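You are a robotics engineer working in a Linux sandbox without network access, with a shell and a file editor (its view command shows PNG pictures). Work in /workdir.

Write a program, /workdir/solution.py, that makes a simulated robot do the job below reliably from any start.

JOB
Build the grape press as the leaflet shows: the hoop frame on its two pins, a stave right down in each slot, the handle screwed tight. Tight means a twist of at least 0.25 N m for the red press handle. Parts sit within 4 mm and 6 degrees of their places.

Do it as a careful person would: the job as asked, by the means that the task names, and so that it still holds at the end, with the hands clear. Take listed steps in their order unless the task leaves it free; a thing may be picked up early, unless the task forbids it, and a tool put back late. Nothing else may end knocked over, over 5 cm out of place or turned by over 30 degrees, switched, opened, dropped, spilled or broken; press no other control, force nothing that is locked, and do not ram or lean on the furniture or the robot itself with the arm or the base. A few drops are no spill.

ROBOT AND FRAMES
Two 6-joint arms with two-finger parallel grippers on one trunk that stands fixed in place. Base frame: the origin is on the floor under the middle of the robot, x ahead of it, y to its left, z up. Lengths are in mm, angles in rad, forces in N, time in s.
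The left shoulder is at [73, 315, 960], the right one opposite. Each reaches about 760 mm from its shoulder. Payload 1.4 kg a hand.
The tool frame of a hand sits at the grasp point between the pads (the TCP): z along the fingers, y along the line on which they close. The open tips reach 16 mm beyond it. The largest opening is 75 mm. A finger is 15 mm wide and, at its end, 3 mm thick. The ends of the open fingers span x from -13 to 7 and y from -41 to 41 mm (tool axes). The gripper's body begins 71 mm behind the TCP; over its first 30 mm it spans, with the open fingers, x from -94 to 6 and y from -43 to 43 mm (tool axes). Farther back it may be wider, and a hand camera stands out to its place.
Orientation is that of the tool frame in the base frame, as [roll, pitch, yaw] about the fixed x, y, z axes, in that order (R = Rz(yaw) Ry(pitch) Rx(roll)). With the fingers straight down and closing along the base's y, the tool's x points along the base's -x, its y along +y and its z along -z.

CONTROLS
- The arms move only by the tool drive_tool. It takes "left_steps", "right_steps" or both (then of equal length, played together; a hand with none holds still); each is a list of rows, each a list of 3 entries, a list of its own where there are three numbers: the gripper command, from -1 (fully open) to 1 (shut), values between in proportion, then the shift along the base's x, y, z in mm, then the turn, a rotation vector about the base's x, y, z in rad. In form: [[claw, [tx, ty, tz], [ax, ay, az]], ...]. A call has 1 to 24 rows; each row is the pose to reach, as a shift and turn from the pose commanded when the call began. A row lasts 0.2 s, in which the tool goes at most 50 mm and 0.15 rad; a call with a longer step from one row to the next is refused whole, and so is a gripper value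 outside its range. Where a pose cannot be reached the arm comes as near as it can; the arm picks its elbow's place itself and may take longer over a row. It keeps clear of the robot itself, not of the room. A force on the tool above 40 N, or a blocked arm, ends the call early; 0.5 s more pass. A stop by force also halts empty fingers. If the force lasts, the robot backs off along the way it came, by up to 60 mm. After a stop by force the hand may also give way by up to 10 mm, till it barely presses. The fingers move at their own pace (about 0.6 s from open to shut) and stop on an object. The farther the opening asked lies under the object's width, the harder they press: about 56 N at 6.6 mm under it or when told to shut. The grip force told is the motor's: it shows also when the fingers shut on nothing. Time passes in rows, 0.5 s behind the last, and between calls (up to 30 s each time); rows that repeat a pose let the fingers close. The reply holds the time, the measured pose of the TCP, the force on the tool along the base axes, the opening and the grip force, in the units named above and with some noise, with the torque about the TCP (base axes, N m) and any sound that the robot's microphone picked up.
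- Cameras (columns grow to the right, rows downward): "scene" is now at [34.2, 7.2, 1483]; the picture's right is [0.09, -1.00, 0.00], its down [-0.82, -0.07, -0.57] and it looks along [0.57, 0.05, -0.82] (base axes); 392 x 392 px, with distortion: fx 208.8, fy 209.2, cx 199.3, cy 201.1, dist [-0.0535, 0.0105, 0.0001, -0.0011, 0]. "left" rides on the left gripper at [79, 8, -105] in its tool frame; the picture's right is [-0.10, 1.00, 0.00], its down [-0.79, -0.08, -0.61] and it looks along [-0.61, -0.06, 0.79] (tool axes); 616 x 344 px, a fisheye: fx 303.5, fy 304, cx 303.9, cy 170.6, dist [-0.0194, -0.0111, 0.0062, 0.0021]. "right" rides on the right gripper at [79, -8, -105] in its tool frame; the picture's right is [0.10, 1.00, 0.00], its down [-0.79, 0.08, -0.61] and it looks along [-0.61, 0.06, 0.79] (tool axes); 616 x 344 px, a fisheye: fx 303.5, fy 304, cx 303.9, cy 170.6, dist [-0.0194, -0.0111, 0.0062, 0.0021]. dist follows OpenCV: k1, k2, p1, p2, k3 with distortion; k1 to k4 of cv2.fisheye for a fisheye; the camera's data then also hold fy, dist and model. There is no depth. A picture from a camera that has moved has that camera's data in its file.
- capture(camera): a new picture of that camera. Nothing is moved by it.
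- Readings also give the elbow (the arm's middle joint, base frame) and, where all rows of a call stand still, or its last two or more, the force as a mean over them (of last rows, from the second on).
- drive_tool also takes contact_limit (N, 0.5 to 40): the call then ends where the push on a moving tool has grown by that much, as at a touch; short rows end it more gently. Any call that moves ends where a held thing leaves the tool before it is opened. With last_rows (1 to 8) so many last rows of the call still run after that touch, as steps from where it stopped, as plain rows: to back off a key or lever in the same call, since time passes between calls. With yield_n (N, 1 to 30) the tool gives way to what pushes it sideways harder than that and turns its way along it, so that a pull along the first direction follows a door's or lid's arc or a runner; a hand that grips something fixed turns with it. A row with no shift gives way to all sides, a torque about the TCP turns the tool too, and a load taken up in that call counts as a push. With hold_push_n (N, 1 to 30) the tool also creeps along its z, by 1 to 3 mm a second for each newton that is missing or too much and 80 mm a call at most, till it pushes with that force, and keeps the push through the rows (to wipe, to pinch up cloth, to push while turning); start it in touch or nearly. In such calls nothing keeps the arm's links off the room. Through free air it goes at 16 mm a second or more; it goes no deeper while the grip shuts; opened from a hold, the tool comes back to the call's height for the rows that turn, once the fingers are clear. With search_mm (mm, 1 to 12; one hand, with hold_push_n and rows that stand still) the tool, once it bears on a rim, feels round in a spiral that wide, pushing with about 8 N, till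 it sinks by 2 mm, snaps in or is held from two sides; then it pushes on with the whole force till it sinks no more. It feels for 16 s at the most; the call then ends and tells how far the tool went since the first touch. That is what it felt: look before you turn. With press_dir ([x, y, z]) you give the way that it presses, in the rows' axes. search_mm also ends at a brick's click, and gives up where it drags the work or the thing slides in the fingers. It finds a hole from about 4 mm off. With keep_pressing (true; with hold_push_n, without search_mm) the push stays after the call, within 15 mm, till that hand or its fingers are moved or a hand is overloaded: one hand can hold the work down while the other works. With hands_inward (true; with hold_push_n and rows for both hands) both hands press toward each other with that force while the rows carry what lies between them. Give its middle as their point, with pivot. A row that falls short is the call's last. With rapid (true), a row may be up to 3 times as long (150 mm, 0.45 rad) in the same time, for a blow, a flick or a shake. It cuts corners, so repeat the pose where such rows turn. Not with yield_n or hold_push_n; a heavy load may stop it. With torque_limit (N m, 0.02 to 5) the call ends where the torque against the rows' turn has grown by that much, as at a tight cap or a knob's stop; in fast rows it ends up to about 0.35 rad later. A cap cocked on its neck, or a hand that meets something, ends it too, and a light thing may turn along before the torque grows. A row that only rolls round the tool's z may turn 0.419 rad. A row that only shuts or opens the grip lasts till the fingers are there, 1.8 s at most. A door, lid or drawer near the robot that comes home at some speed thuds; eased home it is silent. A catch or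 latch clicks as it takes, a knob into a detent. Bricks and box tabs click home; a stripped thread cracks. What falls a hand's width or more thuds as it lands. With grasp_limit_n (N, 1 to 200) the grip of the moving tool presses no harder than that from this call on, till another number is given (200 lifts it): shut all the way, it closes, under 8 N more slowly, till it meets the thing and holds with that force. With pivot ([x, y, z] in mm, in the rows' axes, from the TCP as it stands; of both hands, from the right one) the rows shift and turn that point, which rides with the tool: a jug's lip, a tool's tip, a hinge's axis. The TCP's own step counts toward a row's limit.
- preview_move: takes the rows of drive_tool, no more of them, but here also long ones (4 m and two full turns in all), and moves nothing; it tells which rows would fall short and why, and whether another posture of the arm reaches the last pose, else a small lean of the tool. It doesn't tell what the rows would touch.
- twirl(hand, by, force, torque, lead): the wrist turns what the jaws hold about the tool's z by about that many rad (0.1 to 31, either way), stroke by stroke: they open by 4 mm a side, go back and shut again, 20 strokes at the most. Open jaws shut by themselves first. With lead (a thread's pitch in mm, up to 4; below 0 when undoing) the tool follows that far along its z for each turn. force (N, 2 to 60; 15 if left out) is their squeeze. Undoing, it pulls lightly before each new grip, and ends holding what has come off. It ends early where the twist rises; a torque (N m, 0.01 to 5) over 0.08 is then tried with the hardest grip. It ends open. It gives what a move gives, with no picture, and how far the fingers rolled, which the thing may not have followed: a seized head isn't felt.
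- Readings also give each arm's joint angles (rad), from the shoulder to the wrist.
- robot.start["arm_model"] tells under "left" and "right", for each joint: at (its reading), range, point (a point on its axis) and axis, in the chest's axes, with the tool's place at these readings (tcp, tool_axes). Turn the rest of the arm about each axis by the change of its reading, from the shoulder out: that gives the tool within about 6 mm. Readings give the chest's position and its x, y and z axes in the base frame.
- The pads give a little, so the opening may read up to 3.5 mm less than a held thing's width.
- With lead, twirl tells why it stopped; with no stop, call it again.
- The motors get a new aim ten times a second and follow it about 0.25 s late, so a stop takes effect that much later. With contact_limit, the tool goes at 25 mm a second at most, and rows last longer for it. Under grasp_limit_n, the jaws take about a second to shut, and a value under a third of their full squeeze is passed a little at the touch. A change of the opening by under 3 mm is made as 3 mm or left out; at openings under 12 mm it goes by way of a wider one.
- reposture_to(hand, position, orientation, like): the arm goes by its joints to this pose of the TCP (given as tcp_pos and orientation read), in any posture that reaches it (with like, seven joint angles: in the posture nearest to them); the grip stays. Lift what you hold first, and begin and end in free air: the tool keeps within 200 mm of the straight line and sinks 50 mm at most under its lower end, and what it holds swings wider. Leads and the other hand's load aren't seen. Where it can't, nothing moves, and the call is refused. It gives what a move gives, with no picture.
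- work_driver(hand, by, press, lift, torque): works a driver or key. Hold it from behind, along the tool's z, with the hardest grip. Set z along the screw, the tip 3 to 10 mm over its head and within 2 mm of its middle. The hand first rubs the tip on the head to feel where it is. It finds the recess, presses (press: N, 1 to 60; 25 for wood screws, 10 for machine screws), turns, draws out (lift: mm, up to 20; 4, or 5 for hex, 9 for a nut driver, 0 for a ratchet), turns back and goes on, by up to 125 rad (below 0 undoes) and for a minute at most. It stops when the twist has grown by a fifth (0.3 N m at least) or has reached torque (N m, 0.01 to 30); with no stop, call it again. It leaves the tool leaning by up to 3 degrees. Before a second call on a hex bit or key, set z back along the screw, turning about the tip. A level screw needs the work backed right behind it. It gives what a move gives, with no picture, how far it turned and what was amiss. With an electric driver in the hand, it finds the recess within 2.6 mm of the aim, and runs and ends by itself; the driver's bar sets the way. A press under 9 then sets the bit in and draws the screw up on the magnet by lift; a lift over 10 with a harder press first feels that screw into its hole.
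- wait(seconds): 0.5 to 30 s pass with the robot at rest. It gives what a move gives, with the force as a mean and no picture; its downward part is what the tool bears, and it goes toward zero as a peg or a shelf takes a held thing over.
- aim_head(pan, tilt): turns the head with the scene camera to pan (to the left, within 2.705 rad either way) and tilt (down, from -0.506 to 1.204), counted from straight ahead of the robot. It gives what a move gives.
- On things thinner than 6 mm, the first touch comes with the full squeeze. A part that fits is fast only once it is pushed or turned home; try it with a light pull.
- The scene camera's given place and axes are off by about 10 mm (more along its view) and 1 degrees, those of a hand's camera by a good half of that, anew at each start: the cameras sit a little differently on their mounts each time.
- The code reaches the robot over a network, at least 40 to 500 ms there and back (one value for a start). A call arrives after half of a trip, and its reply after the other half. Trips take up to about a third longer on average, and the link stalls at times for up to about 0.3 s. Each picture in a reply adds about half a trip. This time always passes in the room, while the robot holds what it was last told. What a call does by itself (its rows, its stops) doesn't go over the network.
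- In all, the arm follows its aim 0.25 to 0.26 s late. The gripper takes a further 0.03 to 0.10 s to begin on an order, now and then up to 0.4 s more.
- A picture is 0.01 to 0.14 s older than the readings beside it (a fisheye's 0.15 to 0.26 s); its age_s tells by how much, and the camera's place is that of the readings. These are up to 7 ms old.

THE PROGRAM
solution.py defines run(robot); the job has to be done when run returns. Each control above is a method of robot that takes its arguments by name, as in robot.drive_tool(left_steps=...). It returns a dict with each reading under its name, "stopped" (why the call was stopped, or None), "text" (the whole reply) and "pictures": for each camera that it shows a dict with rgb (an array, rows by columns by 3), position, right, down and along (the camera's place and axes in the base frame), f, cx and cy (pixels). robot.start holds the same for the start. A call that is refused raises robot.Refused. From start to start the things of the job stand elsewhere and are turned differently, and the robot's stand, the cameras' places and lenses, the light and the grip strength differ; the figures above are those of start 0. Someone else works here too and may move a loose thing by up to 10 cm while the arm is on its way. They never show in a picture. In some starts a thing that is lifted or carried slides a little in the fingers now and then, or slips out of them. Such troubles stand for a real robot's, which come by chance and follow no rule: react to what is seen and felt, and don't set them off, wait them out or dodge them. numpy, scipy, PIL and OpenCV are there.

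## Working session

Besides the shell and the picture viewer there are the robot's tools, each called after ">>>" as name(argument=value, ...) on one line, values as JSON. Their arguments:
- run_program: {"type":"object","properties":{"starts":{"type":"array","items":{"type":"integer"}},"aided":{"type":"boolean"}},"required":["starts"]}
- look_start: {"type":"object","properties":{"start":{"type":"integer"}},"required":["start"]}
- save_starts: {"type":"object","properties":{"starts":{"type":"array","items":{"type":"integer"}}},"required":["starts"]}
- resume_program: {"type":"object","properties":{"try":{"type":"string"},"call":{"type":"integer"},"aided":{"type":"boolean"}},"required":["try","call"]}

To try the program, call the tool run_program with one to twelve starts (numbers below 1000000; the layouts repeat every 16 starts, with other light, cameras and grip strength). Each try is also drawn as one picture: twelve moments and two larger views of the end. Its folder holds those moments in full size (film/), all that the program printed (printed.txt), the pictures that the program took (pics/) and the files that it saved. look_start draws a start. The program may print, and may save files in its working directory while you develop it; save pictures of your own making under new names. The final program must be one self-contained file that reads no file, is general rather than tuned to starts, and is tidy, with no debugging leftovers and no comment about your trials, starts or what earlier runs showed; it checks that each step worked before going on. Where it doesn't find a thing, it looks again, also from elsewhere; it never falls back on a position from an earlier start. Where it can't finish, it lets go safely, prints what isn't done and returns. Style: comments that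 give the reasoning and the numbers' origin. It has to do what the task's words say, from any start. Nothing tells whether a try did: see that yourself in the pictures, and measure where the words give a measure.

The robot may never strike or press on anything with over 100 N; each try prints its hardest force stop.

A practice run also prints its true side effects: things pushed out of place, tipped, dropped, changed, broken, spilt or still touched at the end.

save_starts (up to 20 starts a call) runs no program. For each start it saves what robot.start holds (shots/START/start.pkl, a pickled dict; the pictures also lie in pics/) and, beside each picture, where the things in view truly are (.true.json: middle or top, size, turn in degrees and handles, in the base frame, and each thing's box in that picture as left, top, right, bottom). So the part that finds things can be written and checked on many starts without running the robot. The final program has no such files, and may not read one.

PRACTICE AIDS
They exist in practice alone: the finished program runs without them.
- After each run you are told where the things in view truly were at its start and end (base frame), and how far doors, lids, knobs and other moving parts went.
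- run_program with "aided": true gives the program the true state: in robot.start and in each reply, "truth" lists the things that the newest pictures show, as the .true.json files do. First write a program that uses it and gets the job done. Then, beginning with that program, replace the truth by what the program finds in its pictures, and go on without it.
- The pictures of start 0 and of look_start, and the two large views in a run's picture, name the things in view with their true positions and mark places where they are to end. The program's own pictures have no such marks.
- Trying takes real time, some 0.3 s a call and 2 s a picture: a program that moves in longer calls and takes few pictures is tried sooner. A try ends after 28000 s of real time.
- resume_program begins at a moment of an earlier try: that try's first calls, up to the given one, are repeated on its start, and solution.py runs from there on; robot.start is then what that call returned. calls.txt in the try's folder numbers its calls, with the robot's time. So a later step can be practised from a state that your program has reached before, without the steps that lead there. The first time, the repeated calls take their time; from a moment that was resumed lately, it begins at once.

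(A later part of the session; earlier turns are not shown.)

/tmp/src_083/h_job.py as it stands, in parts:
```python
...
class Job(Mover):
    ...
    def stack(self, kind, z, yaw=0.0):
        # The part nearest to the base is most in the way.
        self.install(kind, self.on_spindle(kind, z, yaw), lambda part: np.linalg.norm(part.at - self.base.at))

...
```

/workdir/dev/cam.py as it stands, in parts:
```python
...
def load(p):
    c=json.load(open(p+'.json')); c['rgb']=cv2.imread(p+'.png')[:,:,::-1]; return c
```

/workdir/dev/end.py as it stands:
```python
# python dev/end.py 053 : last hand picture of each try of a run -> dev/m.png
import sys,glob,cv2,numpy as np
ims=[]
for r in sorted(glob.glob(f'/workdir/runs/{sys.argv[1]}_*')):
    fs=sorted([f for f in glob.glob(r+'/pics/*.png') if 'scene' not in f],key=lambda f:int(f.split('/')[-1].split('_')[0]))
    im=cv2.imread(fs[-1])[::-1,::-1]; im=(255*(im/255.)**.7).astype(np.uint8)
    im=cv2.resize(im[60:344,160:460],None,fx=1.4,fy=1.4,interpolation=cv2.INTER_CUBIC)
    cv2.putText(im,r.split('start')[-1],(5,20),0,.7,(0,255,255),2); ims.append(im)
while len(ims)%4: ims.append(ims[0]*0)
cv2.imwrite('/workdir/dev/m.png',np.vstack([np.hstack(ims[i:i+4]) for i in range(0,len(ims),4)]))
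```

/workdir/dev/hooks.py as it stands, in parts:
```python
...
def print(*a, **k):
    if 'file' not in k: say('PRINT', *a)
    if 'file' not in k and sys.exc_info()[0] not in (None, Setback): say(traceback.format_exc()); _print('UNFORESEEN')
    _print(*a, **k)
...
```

>>> run_program(starts=[300,301,302,303,304,305,306,307,308,309,310,311])

```text
start 300: the program ran to its end; ended at 1400 s after 727 calls; force stops 0; side effects: none; picture: runs/084_start300/film.png
truly, at the start (base frame, mm): grape press base middle [476.0, -50.0, 830.0], turned -90.0 degrees; steel strainer middle [555.0, -268.0, 751.0], turned -88.0 degrees; round pressing board middle [640.0, -463.0, 755.0], turned -24.0 degrees; pressing block middle [659.0, -28.0, 749.0], turned -63.0 degrees; pressing block middle [394.0, -265.0, 749.0], turned -115.0 degrees; pressing block middle [308.0, -72.0, 749.0], turned 93.0 degrees; brass thrust collar middle [678.0, -342.0, 751.0], turned -121.0 degrees; slotted hoop frame middle [554.0, 218.0, 782.0], turned -93.0 degrees; oak stave middle [354.0, 343.0, 802.0], turned -95.0 degrees; oak stave middle [350.0, 302.0, 802.0], turned -95.0 degrees; oak stave middle [347.0, 260.0, 802.0], turned -95.0 degrees; oak stave middle [343.0, 218.0, 802.0], turned -95.0 degrees; oak stave middle [340.0, 176.0, 802.0], turned -95.0 degrees; oak stave middle [336.0, 134.0, 802.0], turned -95.0 degrees; oak stave middle [405.0, 339.0, 802.0], turned -95.0 degrees; oak stave middle [402.0, 297.0, 802.0], turned -95.0 degrees
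truly, at the end (base frame, mm): grape press base middle [409.0, -37.0, 830.0], turned -93.0 degrees; round pressing board middle [420.0, -37.0, 811.0], turned 35.0 degrees; pressing block middle [421.0, -37.0, 871.0], turned -92.0 degrees; pressing block middle [420.0, -38.0, 835.0], turned -94.0 degrees; pressing block middle [419.0, -37.0, 853.0], turned -3.0 degrees; brass thrust collar middle [420.0, -39.0, 891.0], turned -79.0 degrees; slotted hoop frame middle [420.0, -37.0, 816.0], turned -93.0 degrees; oak stave middle [416.0, -104.0, 832.0], turned 177.0 degrees; oak stave middle [477.0, -74.0, 832.0], turned -123.0 degrees; oak stave middle [480.0, -6.0, 832.0], turned -63.0 degrees; oak stave middle [423.0, 31.0, 832.0], turned 177.0 degrees; oak stave middle [363.0, 1.0, 832.0], turned -123.0 degrees; oak stave middle [359.0, -67.0, 832.0], turned -64.0 degrees; oak stave middle [450.0, -97.0, 832.0], turned -153.0 degrees; oak stave middle [487.0, -41.0, 832.0], turned -93.0 degrees; oak stave middle [457.0, 20.0, 832.0], turned -33.0 degrees
The press is built.

start 301: the program ran to its end; ended at 1524 s after 730 calls; force stops 0; side effects: none; picture: runs/084_start301/film.png
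truly, at the start (base frame, mm): grape press base middle [530.0, 59.0, 830.0], turned -93.0 degrees; steel strainer middle [606.0, -188.0, 751.0], turned 96.0 degrees; round pressing board middle [595.0, -357.0, 755.0], turned -180.0 degrees; pressing block middle [483.0, -143.0, 749.0], turned -92.0 degrees; pressing block middle [396.0, -157.0, 749.0], turned -73.0 degrees; pressing block middle [313.0, -83.0, 749.0], turned -95.0 degrees; brass thrust collar middle [355.0, -254.0, 751.0], turned 13.0 degrees; slotted hoop frame middle [565.0, 329.0, 782.0], turned -91.0 degrees; oak stave middle [321.0, 440.0, 802.0], turned -87.0 degrees; oak stave middle [324.0, 398.0, 802.0], turned -87.0 degrees; oak stave middle [326.0, 356.0, 802.0], turned -87.0 degrees; oak stave middle [328.0, 314.0, 802.0], turned -87.0 degrees; oak stave middle [331.0, 272.0, 802.0], turned -87.0 degrees; oak stave middle [333.0, 230.0, 802.0], turned -87.0 degrees; oak stave middle [373.0, 443.0, 802.0], turned -87.0 degrees; oak stave middle [375.0, 401.0, 802.0], turned -87.0 degrees
truly, at the end (base frame, mm): grape press base middle [449.0, 48.0, 830.0], turned -88.0 degrees; round pressing board middle [459.0, 48.0, 811.0], turned -131.0 degrees; pressing block middle [460.0, 49.0, 835.0], turned -87.0 degrees; pressing block middle [462.0, 48.0, 871.0], turned -88.0 degrees; pressing block middle [461.0, 49.0, 853.0], turned 2.0 degrees; brass thrust collar middle [461.0, 48.0, 891.0], turned 56.0 degrees; slotted hoop frame middle [460.0, 49.0, 816.0], turned 92.0 degrees; oak stave middle [462.0, -19.0, 832.0], turned -178.0 degrees; oak stave middle [520.0, 17.0, 832.0], turned -118.0 degrees; oak stave middle [518.0, 85.0, 832.0], turned 122.0 degrees; oak stave middle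 [458.0, 117.0, 832.0], turned -179.0 degrees; oak stave middle [400.0, 81.0, 832.0], turned -118.0 degrees; oak stave middle [402.0, 13.0, 832.0], turned -58.0 degrees; oak stave middle [496.0, -9.0, 832.0], turned -148.0 degrees; oak stave middle [528.0, 51.0, 832.0], turned -88.0 degrees; oak stave middle [492.0, 109.0, 832.0], turned 152.0 degrees
The press is built.

start 302: the program ran to its end; ended at 1206 s after 647 calls; force stops 0; side effects: none; picture: runs/084_start302/film.png
truly, at the start (base frame, mm): grape press base middle [432.0, 37.0, 830.0], turned -93.0 degrees; steel strainer middle [542.0, -160.0, 751.0], turned -82.0 degrees; round pressing board middle [545.0, -349.0, 755.0], turned -174.0 degrees; pressing block middle [409.0, -160.0, 749.0], turned -84.0 degrees; pressing block middle [321.0, -154.0, 749.0], turned -82.0 degrees; pressing block middle [402.0, -280.0, 749.0], turned -168.0 degrees; brass thrust collar middle [361.0, -407.0, 751.0], turned -58.0 degrees; slotted hoop frame middle [501.0, 317.0, 782.0], turned -92.0 degrees; oak stave middle [263.0, 455.0, 802.0], turned -77.0 degrees; oak stave middle [272.0, 414.0, 802.0], turned -77.0 degrees; oak stave middle [281.0, 374.0, 802.0], turned -77.0 degrees; oak stave middle [291.0, 333.0, 802.0], turned -77.0 degrees; oak stave middle [300.0, 292.0, 802.0], turned -77.0 degrees; oak stave middle [309.0, 251.0, 802.0], turned -77.0 degrees; oak stave middle [314.0, 467.0, 802.0], turned -77.0 degrees; oak stave middle [323.0, 426.0, 802.0], turned -77.0 degrees
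truly, at the end (base frame, mm): grape press base middle [432.0, 37.0, 830.0], turned -94.0 degrees; steel strainer middle [441.0, 36.0, 785.0], turned -59.0 degrees; round pressing board middle [443.0, 36.0, 811.0], turned -115.0 degrees; pressing block middle [442.0, 38.0, 835.0], turned -93.0 degrees; pressing block middle [442.0, 38.0, 853.0], turned -3.0 degrees; pressing block middle [443.0, 36.0, 871.0], turned -95.0 degrees; brass thrust collar middle [444.0, 36.0, 891.0], turned 9.0 degrees; slotted hoop frame middle [442.0, 37.0, 816.0], turned -94.0 degrees; oak stave middle [438.0, -31.0, 832.0], turned 176.0 degrees; oak stave middle [499.0, 0.0, 832.0], turned -123.0 degrees; oak stave middle [503.0, 68.0, 832.0], turned 116.0 degrees; oak stave middle [447.0, 105.0, 832.0], turned -4.0 degrees; oak stave middle [386.0, 75.0, 832.0], turned -124.0 degrees; oak stave middle [381.0, 7.0, 832.0], turned -64.0 degrees; oak stave middle [472.0, -24.0, 832.0], turned -154.0 degrees; oak stave middle [510.0, 33.0, 832.0], turned -94.0 degrees
The press is built.

start 303: the program ran to its end; ended at 1486 s after 791 calls; force stops 0; side effects: none; picture: runs/084_start303/film.png
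truly, at the start (base frame, mm): grape press base middle [520.0, 97.0, 830.0], turned -96.0 degrees; steel strainer middle [633.0, -109.0, 751.0], turned -96.0 degrees; round pressing board middle [665.0, -349.0, 755.0], turned 72.0 degrees; pressing block middle [552.0, -234.0, 749.0], turned -172.0 degrees; pressing block middle [496.0, -93.0, 749.0], turned -127.0 degrees; pressing block middle [389.0, -116.0, 749.0], turned -73.0 degrees; brass thrust collar middle [386.0, -243.0, 751.0], turned 110.0 degrees; slotted hoop frame middle [605.0, 374.0, 782.0], turned -96.0 degrees; oak stave middle [385.0, 529.0, 802.0], turned -88.0 degrees; oak stave middle [387.0, 487.0, 802.0], turned -88.0 degrees; oak stave middle [388.0, 445.0, 802.0], turned -88.0 degrees; oak stave middle [389.0, 403.0, 802.0], turned -88.0 degrees; oak stave middle [390.0, 361.0, 802.0], turned -88.0 degrees; oak stave middle [391.0, 319.0, 802.0], turned -88.0 degrees; oak stave middle [437.0, 530.0, 802.0], turned -88.0 degrees; oak stave middle [439.0, 488.0, 802.0], turned -88.0 degrees
truly, at the end (base frame, mm): grape press base middle [431.0, 35.0, 830.0], turned -98.0 degrees; round pressing board middle [443.0, 34.0, 811.0], turned 107.0 degrees; pressing block middle [442.0, 33.0, 853.0], turned 173.0 degrees; pressing block middle [441.0, 33.0, 835.0], turned -98.0 degrees; pressing block middle [441.0, 34.0, 871.0], turned -98.0 degrees; brass thrust collar middle [441.0, 34.0, 891.0], turned 143.0 degrees; slotted hoop frame middle [442.0, 34.0, 816.0], turned -98.0 degrees; oak stave middle [433.0, -33.0, 832.0], turned 172.0 degrees; oak stave middle [496.0, -7.0, 832.0], turned -128.0 degrees; oak stave middle [505.0, 60.0, 832.0], turned 112.0 degrees; oak stave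 middle [451.0, 102.0, 832.0], turned 172.0 degrees; oak stave middle [388.0, 75.0, 832.0], turned -128.0 degrees; oak stave middle [379.0, 8.0, 832.0], turned -68.0 degrees; oak stave middle [468.0, -29.0, 832.0], turned -158.0 degrees; oak stave middle [509.0, 25.0, 832.0], turned -98.0 degrees; oak stave middle [483.0, 88.0, 832.0], turned 142.0 degrees
The press is built.

start 304: the program ran to its end; ended at 1523 s after 802 calls; force stops 0; side effects: none; picture: runs/084_start304/film.png
truly, at the start (base frame, mm): grape press base middle [635.0, 61.0, 830.0], turned -88.0 degrees; steel strainer middle [707.0, -171.0, 751.0], turned -100.0 degrees; round pressing board middle [751.0, -352.0, 755.0], turned 110.0 degrees; pressing block middle [510.0, -376.0, 749.0], turned 18.0 degrees; pressing block middle [412.0, 48.0, 749.0], turned -118.0 degrees; pressing block middle [496.0, -135.0, 749.0], turned 86.0 degrees; brass thrust collar middle [557.0, -173.0, 751.0], turned 102.0 degrees; slotted hoop frame middle [629.0, 327.0, 782.0], turned -104.0 degrees; oak stave middle [435.0, 449.0, 802.0], turned -93.0 degrees; oak stave middle [432.0, 407.0, 802.0], turned -93.0 degrees; oak stave middle [430.0, 365.0, 802.0], turned -93.0 degrees; oak stave middle [428.0, 323.0, 802.0], turned -93.0 degrees; oak stave middle [425.0, 281.0, 802.0], turned -93.0 degrees; oak stave middle [423.0, 239.0, 802.0], turned -93.0 degrees; oak stave middle [487.0, 446.0, 802.0], turned -93.0 degrees; oak stave middle [484.0, 404.0, 802.0], turned -93.0 degrees
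truly, at the end (base frame, mm): grape press base middle [489.0, 42.0, 830.0], turned -86.0 degrees; round pressing board middle [499.0, 42.0, 811.0], turned -154.0 degrees; pressing block middle [499.0, 43.0, 853.0], turned 5.0 degrees; pressing block middle [501.0, 42.0, 871.0], turned -86.0 degrees; pressing block middle [499.0, 44.0, 835.0], turned 94.0 degrees; brass thrust collar middle [501.0, 42.0, 891.0], turned 129.0 degrees; slotted hoop frame middle [500.0, 44.0, 816.0], turned -86.0 degrees; oak stave middle [504.0, -24.0, 832.0], turned -176.0 degrees; oak stave middle [561.0, 14.0, 832.0], turned -116.0 degrees; oak stave middle [556.0, 82.0, 832.0], turned 124.0 degrees; oak stave middle [495.0, 111.0, 832.0], turned -176.0 degrees; oak stave middle [439.0, 73.0, 832.0], turned -116.0 degrees; oak stave middle [443.0, 6.0, 832.0], turned -56.0 degrees; oak stave middle [537.0, -13.0, 832.0], turned -146.0 degrees; oak stave middle [567.0, 49.0, 832.0], turned -86.0 degrees; oak stave middle [529.0, 105.0, 832.0], turned 154.0 degrees
board: stopped in row 3 (right hand): the held thing left the tool; the commanded pose is now the measured one
board: stopped in row 6 (right hand): the held thing left the tool; the commanded pose is now the measured one
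The press is built.

start 305: the program ran to its end; ended at 1917 s after 971 calls; force stops 0; side effects: none; picture: runs/084_start305/film.png
truly, at the start (base frame, mm): grape press base middle [658.0, 88.0, 830.0], turned -86.0 degrees; steel strainer middle [754.0, -110.0, 751.0], turned -83.0 degrees; round pressing board middle [732.0, -276.0, 755.0], turned -52.0 degrees; pressing block middle [621.0, -101.0, 749.0], turned -72.0 degrees; pressing block middle [521.0, -101.0, 749.0], turned -100.0 degrees; pressing block middle [456.0, -93.0, 749.0], turned 81.0 degrees; brass thrust collar middle [569.0, -322.0, 751.0], turned -170.0 degrees; slotted hoop frame middle [694.0, 389.0, 782.0], turned -69.0 degrees; oak stave middle [468.0, 490.0, 802.0], turned -86.0 degrees; oak stave middle [471.0, 448.0, 802.0], turned -86.0 degrees; oak stave middle [474.0, 406.0, 802.0], turned -86.0 degrees; oak stave middle [477.0, 364.0, 802.0], turned -86.0 degrees; oak stave middle [480.0, 322.0, 802.0], turned -86.0 degrees; oak stave middle [483.0, 280.0, 802.0], turned -86.0 degrees; oak stave middle [519.0, 493.0, 802.0], turned -86.0 degrees; oak stave middle [523.0, 452.0, 802.0], turned -86.0 degrees
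truly, at the end (base frame, mm): grape press base middle [538.0, 118.0, 830.0], turned -87.0 degrees; round pressing board middle [548.0, 118.0, 811.0], turned -5.0 degrees; pressing block middle [549.0, 119.0, 871.0], turned -87.0 degrees; pressing block middle [549.0, 119.0, 835.0], turned 94.0 degrees; pressing block middle [549.0, 118.0, 853.0], turned -176.0 degrees; brass thrust collar middle [548.0, 118.0, 891.0], turned -120.0 degrees; slotted hoop frame middle [549.0, 119.0, 816.0], turned -87.0 degrees; oak stave middle [553.0, 51.0, 832.0], turned -177.0 degrees; oak stave middle [609.0, 89.0, 832.0], turned -117.0 degrees; oak stave middle [605.0, 156.0, 832.0], turned -57.0 degrees; oak stave middle [579.0, 180.0, 832.0], turned 153.0 degrees; oak stave middle [488.0, 149.0, 832.0], turned -117.0 degrees; oak stave middle [492.0, 81.0, 832.0], turned -57.0 degrees; oak stave middle [586.0, 62.0, 832.0], turned -147.0 degrees; oak stave middle [616.0, 123.0, 832.0], turned -87.0 degrees; oak stave middle [545.0, 187.0, 832.0], turned -177.0 degrees
The press is built.

start 306: the program ran to its end; ended at 1522 s after 764 calls; force stops 0; side effects: none; picture: runs/084_start306/film.png
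truly, at the start (base frame, mm): grape press base middle [494.0, 52.0, 830.0], turned -96.0 degrees; steel strainer middle [563.0, -190.0, 751.0], turned -117.0 degrees; round pressing board middle [544.0, -385.0, 755.0], turned 178.0 degrees; pressing block middle [306.0, 70.0, 749.0], turned -83.0 degrees; pressing block middle [443.0, -150.0, 749.0], turned -101.0 degrees; pressing block middle [308.0, -155.0, 749.0], turned -89.0 degrees; brass thrust collar middle [406.0, -384.0, 751.0], turned -57.0 degrees; slotted hoop frame middle [544.0, 310.0, 782.0], turned -98.0 degrees; oak stave middle [340.0, 461.0, 802.0], turned -92.0 degrees; oak stave middle [338.0, 419.0, 802.0], turned -92.0 degrees; oak stave middle [337.0, 377.0, 802.0], turned -92.0 degrees; oak stave middle [335.0, 335.0, 802.0], turned -92.0 degrees; oak stave middle [334.0, 293.0, 802.0], turned -92.0 degrees; oak stave middle [332.0, 251.0, 802.0], turned -92.0 degrees; oak stave middle [392.0, 459.0, 802.0], turned -92.0 degrees; oak stave middle [390.0, 417.0, 802.0], turned -92.0 degrees
truly, at the end (base frame, mm): grape press base middle [418.0, 37.0, 830.0], turned -97.0 degrees; steel strainer middle [428.0, 35.0, 785.0], turned -84.0 degrees; round pressing board middle [428.0, 35.0, 811.0], turned -123.0 degrees; pressing block middle [431.0, 37.0, 871.0], turned -96.0 degrees; pressing block middle [430.0, 36.0, 835.0], turned -98.0 degrees; pressing block middle [430.0, 36.0, 853.0], turned -8.0 degrees; brass thrust collar middle [428.0, 36.0, 891.0], turned 6.0 degrees; slotted hoop frame middle [429.0, 36.0, 816.0], turned 83.0 degrees; oak stave middle [421.0, -31.0, 832.0], turned 173.0 degrees; oak stave middle [483.0, -5.0, 832.0], turned -127.0 degrees; oak stave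 middle [492.0, 62.0, 832.0], turned -67.0 degrees; oak stave middle [438.0, 104.0, 832.0], turned 173.0 degrees; oak stave middle [375.0, 77.0, 832.0], turned -127.0 degrees; oak stave middle [367.0, 10.0, 832.0], turned -67.0 degrees; oak stave middle [456.0, -26.0, 832.0], turned -157.0 degrees; oak stave middle [497.0, 28.0, 832.0], turned -97.0 degrees
block 2: stopped in row 6 (left hand): the held thing left the tool; the commanded pose is now the measured one
block 3: stopped in row 6 (left hand): the held thing left the tool; the commanded pose is now the measured one
block 3: stopped in row 9 (left hand): the held thing left the tool; the commanded pose is now the measured one
The press is built.

start 307: the program ran to its end; ended at 1659 s after 739 calls; force stops 0; side effects: none; picture: runs/084_start307/film.png
truly, at the start (base frame, mm): grape press base middle [573.0, 50.0, 830.0], turned -92.0 degrees; steel strainer middle [632.0, -168.0, 751.0], turned -90.0 degrees; round pressing board middle [674.0, -317.0, 755.0], turned -89.0 degrees; pressing block middle [736.0, -188.0, 749.0], turned -96.0 degrees; pressing block middle [544.0, -409.0, 749.0], turned -111.0 degrees; pressing block middle [455.0, -247.0, 749.0], turned -3.0 degrees; brass thrust collar middle [522.0, -111.0, 751.0], turned -147.0 degrees; slotted hoop frame middle [664.0, 348.0, 782.0], turned -75.0 degrees; oak stave middle [413.0, 473.0, 802.0], turned -85.0 degrees; oak stave middle [417.0, 431.0, 802.0], turned -85.0 degrees; oak stave middle [420.0, 390.0, 802.0], turned -85.0 degrees; oak stave middle [424.0, 348.0, 802.0], turned -85.0 degrees; oak stave middle [427.0, 306.0, 802.0], turned -85.0 degrees; oak stave middle [431.0, 264.0, 802.0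], turned -85.0 degrees; oak stave middle [465.0, 478.0, 802.0], turned -85.0 degrees; oak stave middle [469.0, 436.0, 802.0], turned -85.0 degrees
truly, at the end (base frame, mm): grape press base middle [479.0, 69.0, 830.0], turned -94.0 degrees; round pressing board middle [489.0, 69.0, 811.0], turned -48.0 degrees; pressing block middle [489.0, 69.0, 871.0], turned -94.0 degrees; pressing block middle [489.0, 68.0, 853.0], turned 176.0 degrees; pressing block middle [489.0, 70.0, 835.0], turned 86.0 degrees; brass thrust collar middle [489.0, 69.0, 891.0], turned -126.0 degrees; slotted hoop frame middle [490.0, 69.0, 816.0], turned 86.0 degrees; oak stave middle [485.0, 1.0, 832.0], turned 175.0 degrees; oak stave middle [546.0, 31.0, 832.0], turned -124.0 degrees; oak stave middle [550.0, 99.0, 832.0], turned -64.0 degrees; oak stave middle [495.0, 137.0, 832.0], turned 176.0 degrees; oak stave middle [433.0, 107.0, 832.0], turned -124.0 degrees; oak stave middle [429.0, 39.0, 832.0], turned -64.0 degrees; oak stave middle [519.0, 8.0, 832.0], turned -154.0 degrees; oak stave middle [557.0, 65.0, 832.0], turned -94.0 degrees; oak stave middle [528.0, 125.0, 832.0], turned 146.0 degrees
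The press is built.

start 308: the program ran to its end; ended at 1513 s after 665 calls; force stops 0; side effects: none; picture: runs/084_start308/film.png
truly, at the start (base frame, mm): grape press base middle [486.0, 107.0, 830.0], turned -86.0 degrees; steel strainer middle [620.0, -127.0, 751.0], turned -91.0 degrees; round pressing board middle [624.0, -309.0, 755.0], turned -78.0 degrees; pressing block middle [452.0, -318.0, 749.0], turned -40.0 degrees; pressing block middle [426.0, -90.0, 749.0], turned -104.0 degrees; pressing block middle [343.0, -77.0, 749.0], turned -91.0 degrees; brass thrust collar middle [427.0, -196.0, 751.0], turned 65.0 degrees; slotted hoop frame middle [503.0, 393.0, 782.0], turned -92.0 degrees; oak stave middle [321.0, 510.0, 802.0], turned -90.0 degrees; oak stave middle [321.0, 468.0, 802.0], turned -90.0 degrees; oak stave middle [321.0, 426.0, 802.0], turned -90.0 degrees; oak stave middle [321.0, 384.0, 802.0], turned -90.0 degrees; oak stave middle [321.0, 342.0, 802.0], turned -90.0 degrees; oak stave middle [321.0, 300.0, 802.0], turned -90.0 degrees; oak stave middle [373.0, 510.0, 802.0], turned -90.0 degrees; oak stave middle [373.0, 468.0, 802.0], turned -90.0 degrees
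truly, at the end (base frame, mm): grape press base middle [408.0, 88.0, 830.0], turned -85.0 degrees; steel strainer middle [418.0, 88.0, 785.0], turned -66.0 degrees; round pressing board middle [418.0, 88.0, 811.0], turned -30.0 degrees; pressing block middle [420.0, 90.0, 871.0], turned 95.0 degrees; pressing block middle [418.0, 90.0, 835.0], turned -85.0 degrees; pressing block middle [420.0, 89.0, 853.0], turned 5.0 degrees; brass thrust collar middle [419.0, 88.0, 891.0], turned 96.0 degrees; slotted hoop frame middle [419.0, 89.0, 816.0], turned -85.0 degrees; oak stave middle [425.0, 21.0, 832.0], turned -175.0 degrees; oak stave middle [481.0, 60.0, 832.0], turned -115.0 degrees; oak stave middle [475.0, 128.0, 832.0], turned 126.0 degrees; oak stave middle [413.0, 157.0, 832.0], turned -175.0 degrees; oak stave middle [358.0, 117.0, 832.0], turned -115.0 degrees; oak stave middle [364.0, 50.0, 832.0], turned -55.0 degrees; oak stave middle [458.0, 33.0, 832.0], turned -145.0 degrees; oak stave middle [487.0, 95.0, 832.0], turned -85.0 degrees
The press is built.

start 309: the program ran to its end; ended at 1505 s after 772 calls; force stops 0; side effects: none; picture: runs/084_start309/film.png
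truly, at the start (base frame, mm): grape press base middle [570.0, 1.0, 830.0], turned -180.0 degrees; steel strainer middle [619.0, -247.0, 751.0], turned 168.0 degrees; round pressing board middle [706.0, -440.0, 755.0], turned 52.0 degrees; pressing block middle [517.0, -194.0, 749.0], turned -92.0 degrees; pressing block middle [452.0, -208.0, 749.0], turned -85.0 degrees; pressing block middle [367.0, -199.0, 749.0], turned -76.0 degrees; brass thrust collar middle [408.0, -81.0, 751.0], turned 113.0 degrees; slotted hoop frame middle [604.0, 275.0, 782.0], turned -79.0 degrees; oak stave middle [417.0, 380.0, 802.0], turned -91.0 degrees; oak stave middle [417.0, 338.0, 802.0], turned -91.0 degrees; oak stave middle [417.0, 296.0, 802.0], turned -91.0 degrees; oak stave middle [416.0, 254.0, 802.0], turned -91.0 degrees; oak stave middle [416.0, 212.0, 802.0], turned -91.0 degrees; oak stave middle [415.0, 170.0, 802.0], turned -91.0 degrees; oak stave middle [469.0, 380.0, 802.0], turned -91.0 degrees; oak stave middle [469.0, 338.0, 802.0], turned -91.0 degrees
truly, at the end (base frame, mm): grape press base middle [442.0, -3.0, 830.0], turned 176.0 degrees; steel strainer middle [440.0, -15.0, 785.0], turned -170.0 degrees; round pressing board middle [440.0, -14.0, 811.0], turned 99.0 degrees; pressing block middle [441.0, -13.0, 871.0], turned 178.0 degrees; pressing block middle [440.0, -13.0, 835.0], turned 176.0 degrees; pressing block middle [442.0, -13.0, 853.0], turned -93.0 degrees; brass thrust collar middle [441.0, -13.0, 891.0], turned 109.0 degrees; slotted hoop frame middle [441.0, -14.0, 816.0], turned -4.0 degrees; oak stave middle [373.0, -10.0, 832.0], turned -94.0 degrees; oak stave middle [403.0, -71.0, 832.0], turned 146.0 degrees; oak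 stave middle [471.0, -75.0, 832.0], turned -153.0 degrees; oak stave middle [508.0, -18.0, 832.0], turned -94.0 degrees; oak stave middle [478.0, 43.0, 832.0], turned -34.0 degrees; oak stave middle [411.0, 47.0, 832.0], turned -153.0 degrees; oak stave middle [380.0, -44.0, 832.0], turned 116.0 degrees; oak stave middle [436.0, -82.0, 832.0], turned 176.0 degrees
The press is built.

start 310: the program ran to its end; ended at 1711 s after 797 calls; force stops 0; side effects: none; picture: runs/084_start310/film.png
truly, at the start (base frame, mm): grape press base middle [479.0, 3.0, 830.0], turned -87.0 degrees; steel strainer middle [622.0, -216.0, 751.0], turned -93.0 degrees; round pressing board middle [600.0, -350.0, 755.0], turned -90.0 degrees; pressing block middle [745.0, -374.0, 749.0], turned 125.0 degrees; pressing block middle [382.0, -182.0, 749.0], turned -94.0 degrees; pressing block middle [448.0, -310.0, 749.0], turned -82.0 degrees; brass thrust collar middle [515.0, -209.0, 751.0], turned 67.0 degrees; slotted hoop frame middle [566.0, 287.0, 782.0], turned -96.0 degrees; oak stave middle [371.0, 402.0, 802.0], turned -90.0 degrees; oak stave middle [371.0, 360.0, 802.0], turned -90.0 degrees; oak stave middle [371.0, 318.0, 802.0], turned -90.0 degrees; oak stave middle [371.0, 276.0, 802.0], turned -90.0 degrees; oak stave middle [371.0, 234.0, 802.0], turned -90.0 degrees; oak stave middle [371.0, 192.0, 802.0], turned -90.0 degrees; oak stave middle [423.0, 402.0, 802.0], turned -90.0 degrees; oak stave middle [423.0, 360.0, 802.0], turned -90.0 degrees
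truly, at the end (base frame, mm): grape press base middle [460.0, 28.0, 830.0], turned -86.0 degrees; steel strainer middle [470.0, 29.0, 785.0], turned -78.0 degrees; round pressing board middle [470.0, 29.0, 811.0], turned -43.0 degrees; pressing block middle [473.0, 28.0, 871.0], turned -90.0 degrees; pressing block middle [472.0, 29.0, 835.0], turned -86.0 degrees; pressing block middle [472.0, 29.0, 853.0], turned 4.0 degrees; brass thrust collar middle [472.0, 29.0, 891.0], turned 96.0 degrees; slotted hoop frame middle [472.0, 30.0, 816.0], turned -86.0 degrees; oak stave middle [475.0, -38.0, 832.0], turned -177.0 degrees; oak stave middle [532.0, 0.0, 832.0], turned -116.0 degrees; oak stave middle [528.0, 67.0, 832.0], turned 124.0 degrees; oak stave middle [468.0, 98.0, 832.0], turned -177.0 degrees; oak stave middle [411.0, 60.0, 832.0], turned -117.0 degrees; oak stave middle [415.0, -8.0, 832.0], turned -56.0 degrees; oak stave middle [509.0, -27.0, 832.0], turned -146.0 degrees; oak stave middle [540.0, 34.0, 832.0], turned -86.0 degrees
frame: stopped in row 7 (left hand): the held thing left the tool; the commanded pose is now the measured one
collar: stopped in row 6 (right hand): the held thing left the tool; the commanded pose is now the measured one
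The press is built.

start 311: the program ran to its end; ended at 1308 s after 690 calls; force stops 1, the hardest at 40 N; side effects: none; picture: runs/084_start311/film.png
truly, at the start (base frame, mm): grape press base middle [408.0, 57.0, 830.0], turned -88.0 degrees; steel strainer middle [536.0, -158.0, 751.0], turned 174.0 degrees; round pressing board middle [484.0, -389.0, 755.0], turned 129.0 degrees; pressing block middle [418.0, -136.0, 749.0], turned -83.0 degrees; pressing block middle [342.0, -186.0, 749.0], turned -107.0 degrees; pressing block middle [258.0, -170.0, 749.0], turned 64.0 degrees; brass thrust collar middle [456.0, -264.0, 751.0], turned -69.0 degrees; slotted hoop frame middle [490.0, 339.0, 782.0], turned -97.0 degrees; oak stave middle [263.0, 443.0, 802.0], turned -81.0 degrees; oak stave middle [269.0, 402.0, 802.0], turned -81.0 degrees; oak stave middle [276.0, 360.0, 802.0], turned -81.0 degrees; oak stave middle [282.0, 319.0, 802.0], turned -81.0 degrees; oak stave middle [288.0, 277.0, 802.0], turned -81.0 degrees; oak stave middle [295.0, 236.0, 802.0], turned -81.0 degrees; oak stave middle [315.0, 451.0, 802.0], turned -81.0 degrees; oak stave middle [321.0, 410.0, 802.0], turned -81.0 degrees
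truly, at the end (base frame, mm): grape press base middle [408.0, 57.0, 830.0], turned -89.0 degrees; steel strainer middle [418.0, 57.0, 785.0], turned -157.0 degrees; round pressing board middle [418.0, 57.0, 811.0], turned -175.0 degrees; pressing block middle [419.0, 58.0, 835.0], turned -89.0 degrees; pressing block middle [418.0, 59.0, 853.0], turned 178.0 degrees; pressing block middle [420.0, 56.0, 871.0], turned 94.0 degrees; brass thrust collar middle [420.0, 56.0, 891.0], turned -28.0 degrees; slotted hoop frame middle [419.0, 58.0, 816.0], turned -88.0 degrees; oak stave middle [421.0, -10.0, 832.0], turned -179.0 degrees; oak stave middle [479.0, 26.0, 832.0], turned -118.0 degrees; oak stave middle [476.0, 94.0, 832.0], turned -58.0 degrees; oak stave middle [417.0, 126.0, 832.0], turned -178.0 degrees; oak stave middle [359.0, 90.0, 832.0], turned -118.0 degrees; oak stave middle [361.0, 23.0, 832.0], turned -58.0 degrees; oak stave middle [454.0, 0.0, 832.0], turned -148.0 degrees; oak stave middle [487.0, 60.0, 832.0], turned -88.0 degrees
The press is built.
```

```bash
cd /workdir && python dev/end.py 084 && ls runs/084_start311 && grep -n -i "stopped\|force" runs/084_start311/calls.txt | head -30
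```

```text
calls.txt
film
film.png
pics
printed.txt
solution.py
```

View /workdir/dev/m.png

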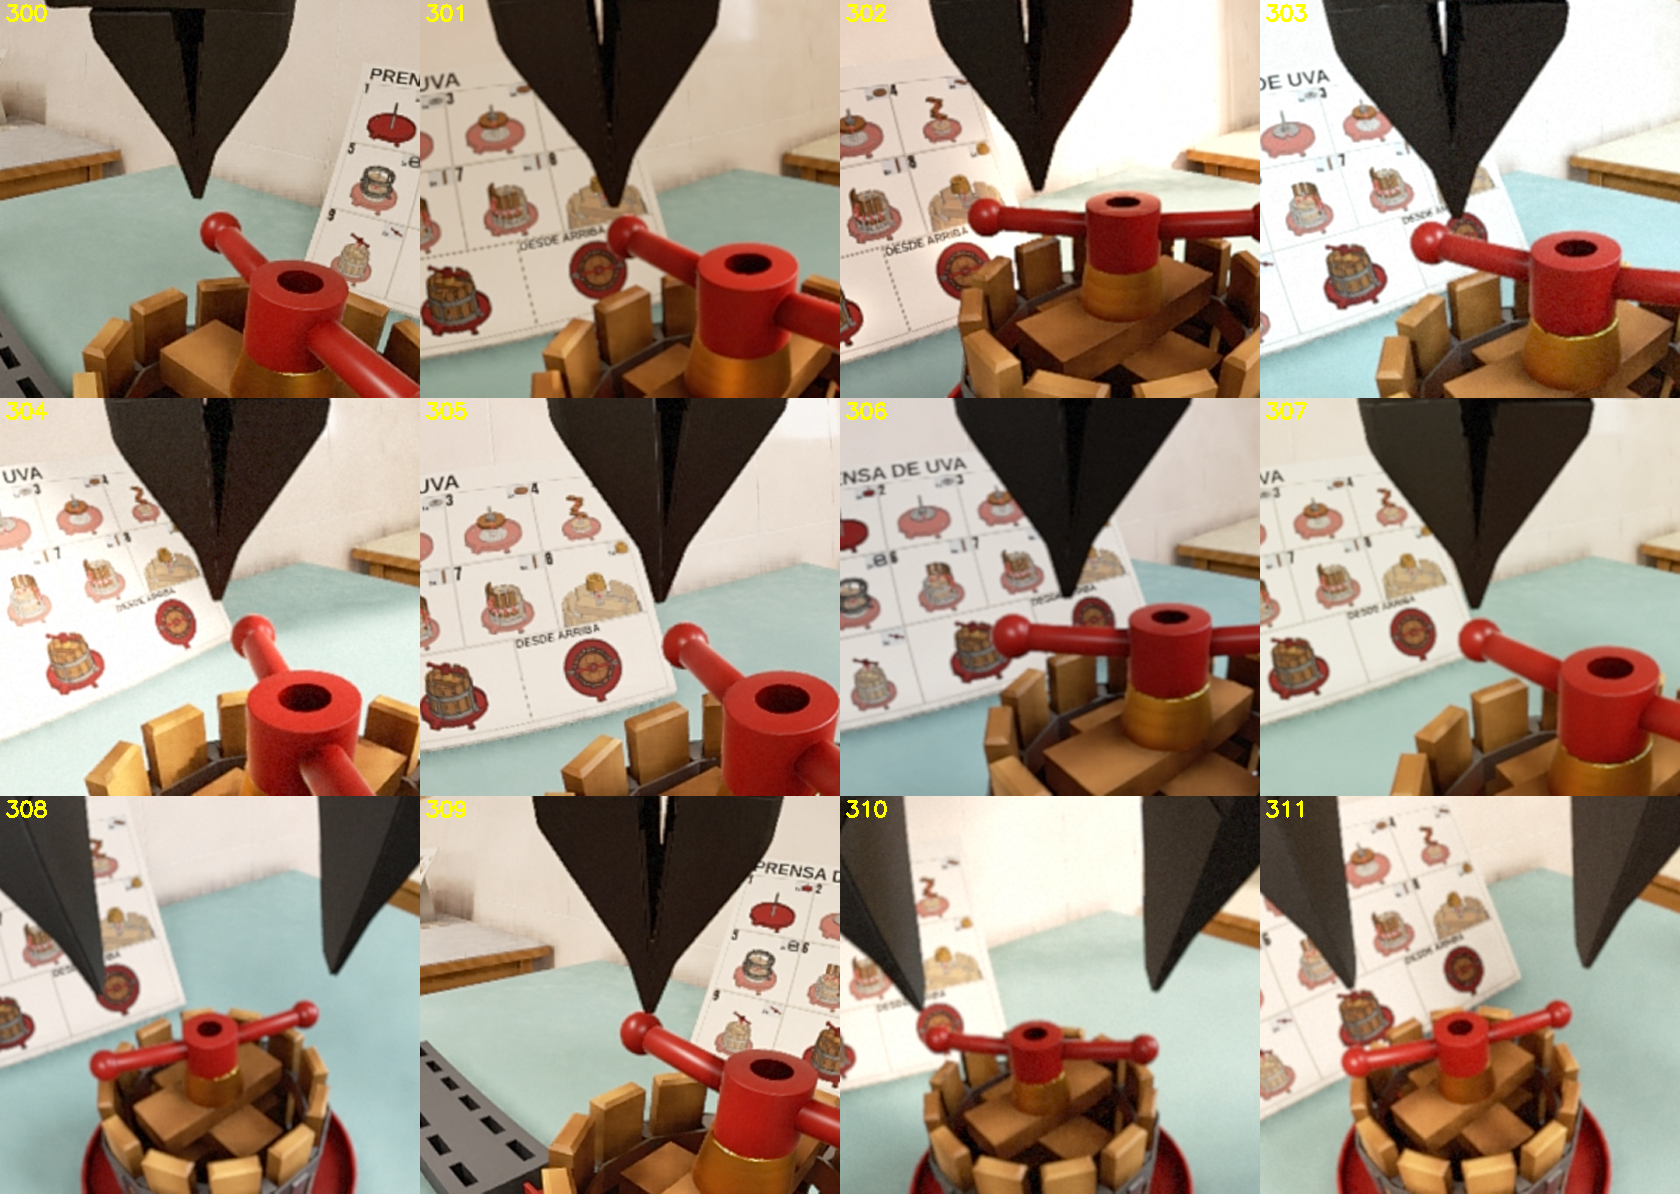

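```bash
cd /workdir && ls runs/084_start311/film | head -20; head -5 runs/084_start311/calls.txt | cut -c1-300; wc -l runs/084_start311/calls.txt; cut -c1-2000 runs/084_start311/calls.txt | grep -n -i -E "stop|N\b" | cut -c1-250 | head; cat runs/084_start311/printed.txt | cut -c1-200
```

```text
00_0s.png
01_45s.png
02_88s.png
03_153s.png
04_218s.png
05_303s.png
06_422s.png
07_594s.png
08_776s.png
09_959s.png
10_1123s.png
11_1308s.png
1 0.8 s reposture_to
2 5.4 s drive_tool
3 6.2 s reposture_to
4 9.6 s drive_tool
5 12.8 s drive_tool
690 runs/084_start311/calls.txt
The press is built.
```

View /workdir/runs/084_start311/film.png

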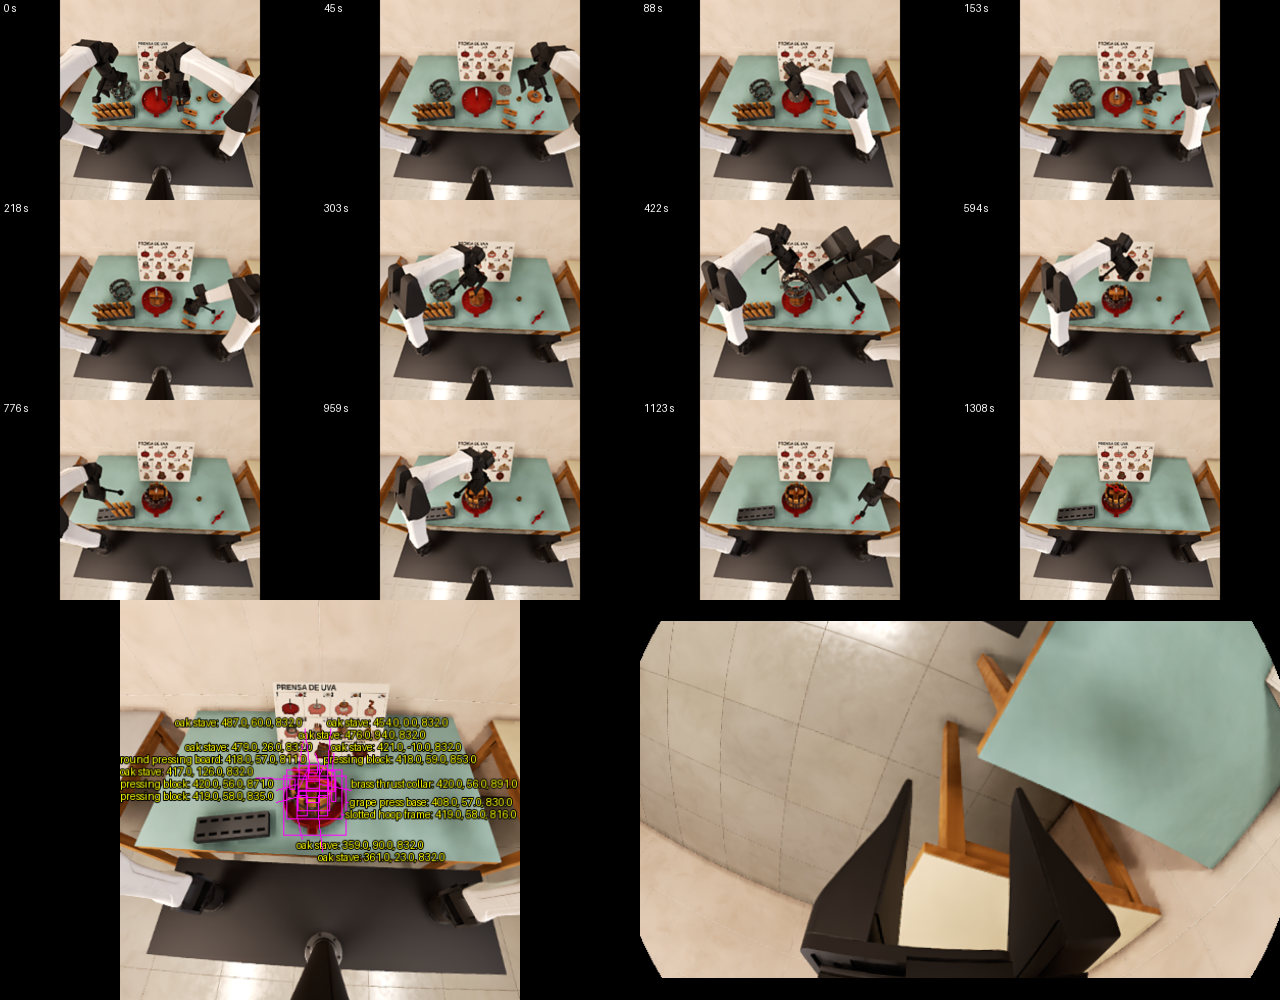

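```bash
cd /workdir && python - <<'E'
import glob,cv2,numpy as np
ims=[]
for s in range(300,312):
    f=sorted(glob.glob(f'runs/084_start{s}/film/*.png'))[-1]
    im=cv2.imread(f)
    h,w=im.shape[:2]
    c=im[int(h*.16):int(h*.70),:]
    c=cv2.resize(c,None,fx=560/w,fy=560/w,interpolation=cv2.INTER_CUBIC)
    cv2.putText(c,str(s),(4,20),0,.7,(0,255,255),2)
    ims.append(c)
print(h,w)
cv2.imwrite('dev/last_frames.png',np.vstack([np.hstack(ims[i:i+3]) for i in range(0,12,3)]))
E
ls runs/084_start311/pics | wc -l; ls runs/084_start311/pics | tail -30 | tr '\n' ' '; cat dev/end.py
```

```text
400 640
352
634_right.json 634_right.png 639_right.json 639_right.png 641_right.json 641_right.png 646_right.json 646_right.png 650_right.json 650_right.png 662_right.json 662_right.png 678_left.json 678_left.png 687_left.json 687_left.png 696_left.json 696_left.png 705_left.json 705_left.png 715_left.json 715_left.png 724_left.json 724_left.png 728_left.json 728_left.png 742_left.json 742_left.png 744_left.json 744_left.png # python dev/end.py 053 : last hand picture of each try of a run -> dev/m.png
import sys,glob,cv2,numpy as np
ims=[]
for r in sorted(glob.glob(f'/workdir/runs/{sys.argv[1]}_*')):
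    fs=sorted([f for f in glob.glob(r+'/pics/*.png') if 'scene' not in f],key=lambda f:int(f.split('/')[-1].split('_')[0]))
    im=cv2.imread(fs[-1])[::-1,::-1]; im=(255*(im/255.)**.7).astype(np.uint8)
    im=cv2.resize(im[60:344,160:460],None,fx=1.4,fy=1.4,interpolation=cv2.INTER_CUBIC)
    cv2.putText(im,r.split('start')[-1],(5,20),0,.7,(0,255,255),2); ims.append(im)
while len(ims)%4: ims.append(ims[0]*0)
cv2.imwrite('/workdir/dev/m.png',np.vstack([np.hstack(ims[i:i+4]) for i in range(0,len(ims),4)]))
```

View /workdir/dev/last_frames.png

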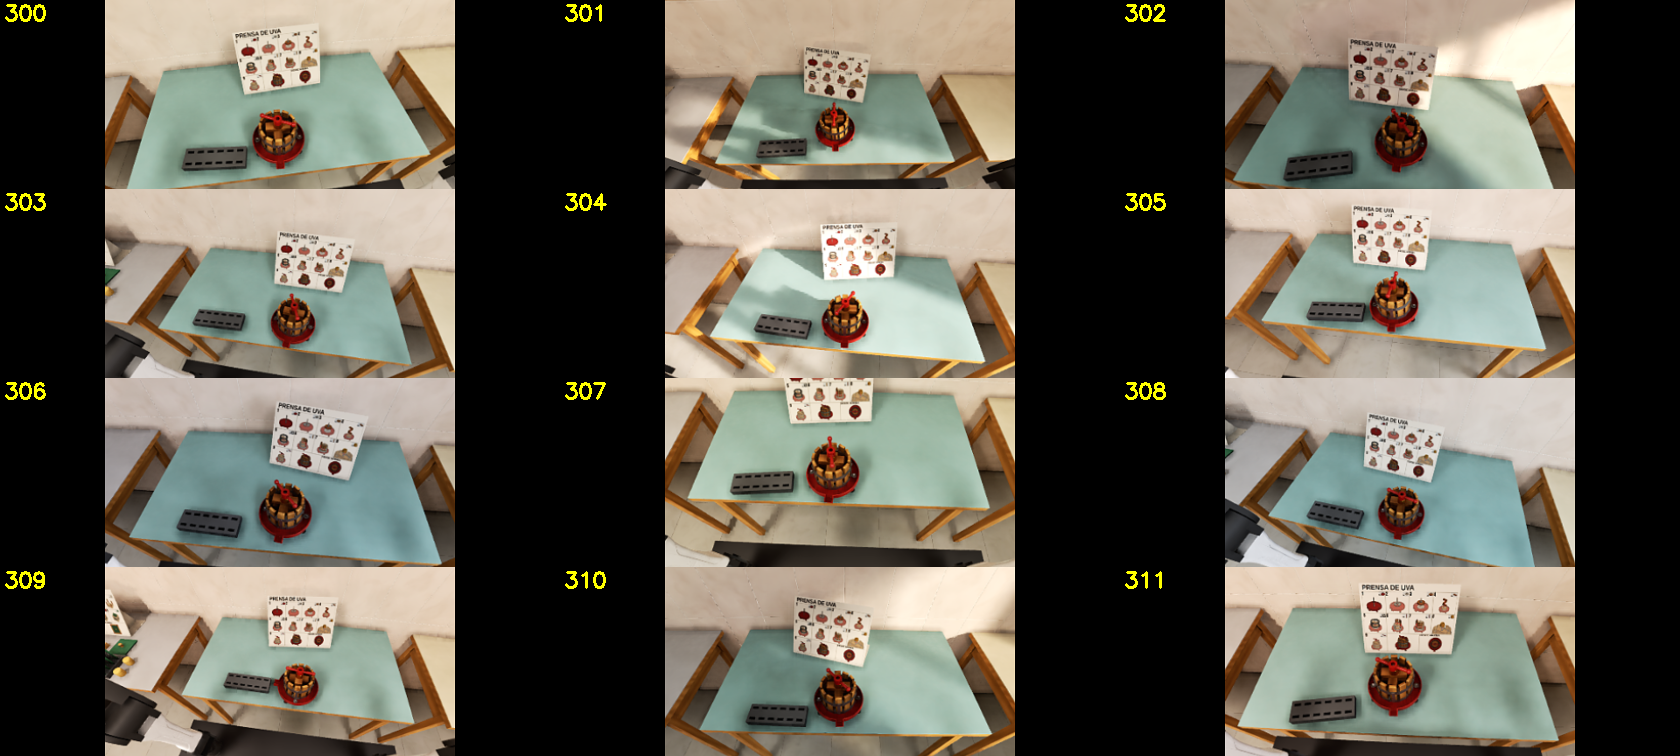

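```bash
cd /workdir && cat runs/084_start311/pics/744_left.json | head -c 700; echo; python - <<'E'
import glob,cv2,numpy as np,json
C={300:(420,-37),301:(460,49),302:(442,37),303:(442,34),304:(500,44),305:(549,119),306:(429,36),307:(490,69),308:(419,89),309:(441,-14),310:(472,30),311:(419,58)}
ims=[]
def proj(j,P):
    d=P-np.array(j['position'])
    v=np.stack([d@np.array(j['right']),d@np.array(j['down']),d@np.array(j['along'])],1)
    r=np.hypot(v[:,0],v[:,1]); th=np.arctan2(r,v[:,2])
    return np.stack([j['cx']+j['f']*th*v[:,0]/r,j['cy']+j['f']*th*v[:,1]/r],1)
for s,c in C.items():
    fs=sorted([f for f in glob.glob(f'runs/084_start{s}/pics/*.png') if 'scene' not in f],key=lambda f:int(f.split('/')[-1].split('_')[0]))
    a=np.linspace(0,2*np.pi,24,endpoint=False)
    ring=np.vstack([np.stack([c[0]+74*np.cos(a),c[1]+74*np.sin(a),np.full(24,z)],1) for z in (890,865)])
    best=None
    for f in fs[-24:]:
        j=json.load(open(f[:-4]+'.json'))
        if 'f' not in j: j['f']=j['fx']
        uv=proj(j,ring)
        ins=((uv[:,0]>5)&(uv[:,0]<611)&(uv[:,1]>10)&(uv[:,1]<334)).mean()
        size=np.ptp(uv[:,0])
        sc=ins+size/4000
        if best is None or sc>best[0]: best=(sc,f,uv)
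    _,f,uv=best
    im=cv2.imread(f); m=uv.mean(0)
    im=cv2.getRectSubPix(im,(280,260),(float(m[0]),float(m[1])))[::-1,::-1]
    im=(255*(im/255.)**.7).astype(np.uint8)
    im=cv2.resize(im,None,fx=1.5,fy=1.5,interpolation=cv2.INTER_CUBIC)
    cv2.putText(im,f"{s} {f.split('/')[-1][:-4]}",(4,20),0,.7,(0,255,255),2)
    ims.append(im)
cv2.imwrite('dev/baskets.png',np.vstack([np.hstack(ims[i:i+4]) for i in range(0,12,4)]))
E
```

```text
{"position": [273.0, 170.9, 1095.4], "right": [0.6445, 0.7638, 0.0346], "down": [0.3849, -0.3631, 0.8486], "along": [0.6606, -0.5336, -0.528], "f": 303.5, "cx": 303.9, "cy": 170.6, "fy": 304.0, "dist": [-0.0194, -0.0111, 0.0062, 0.0021], "model": "fisheye", "age_s": 0.227}
```

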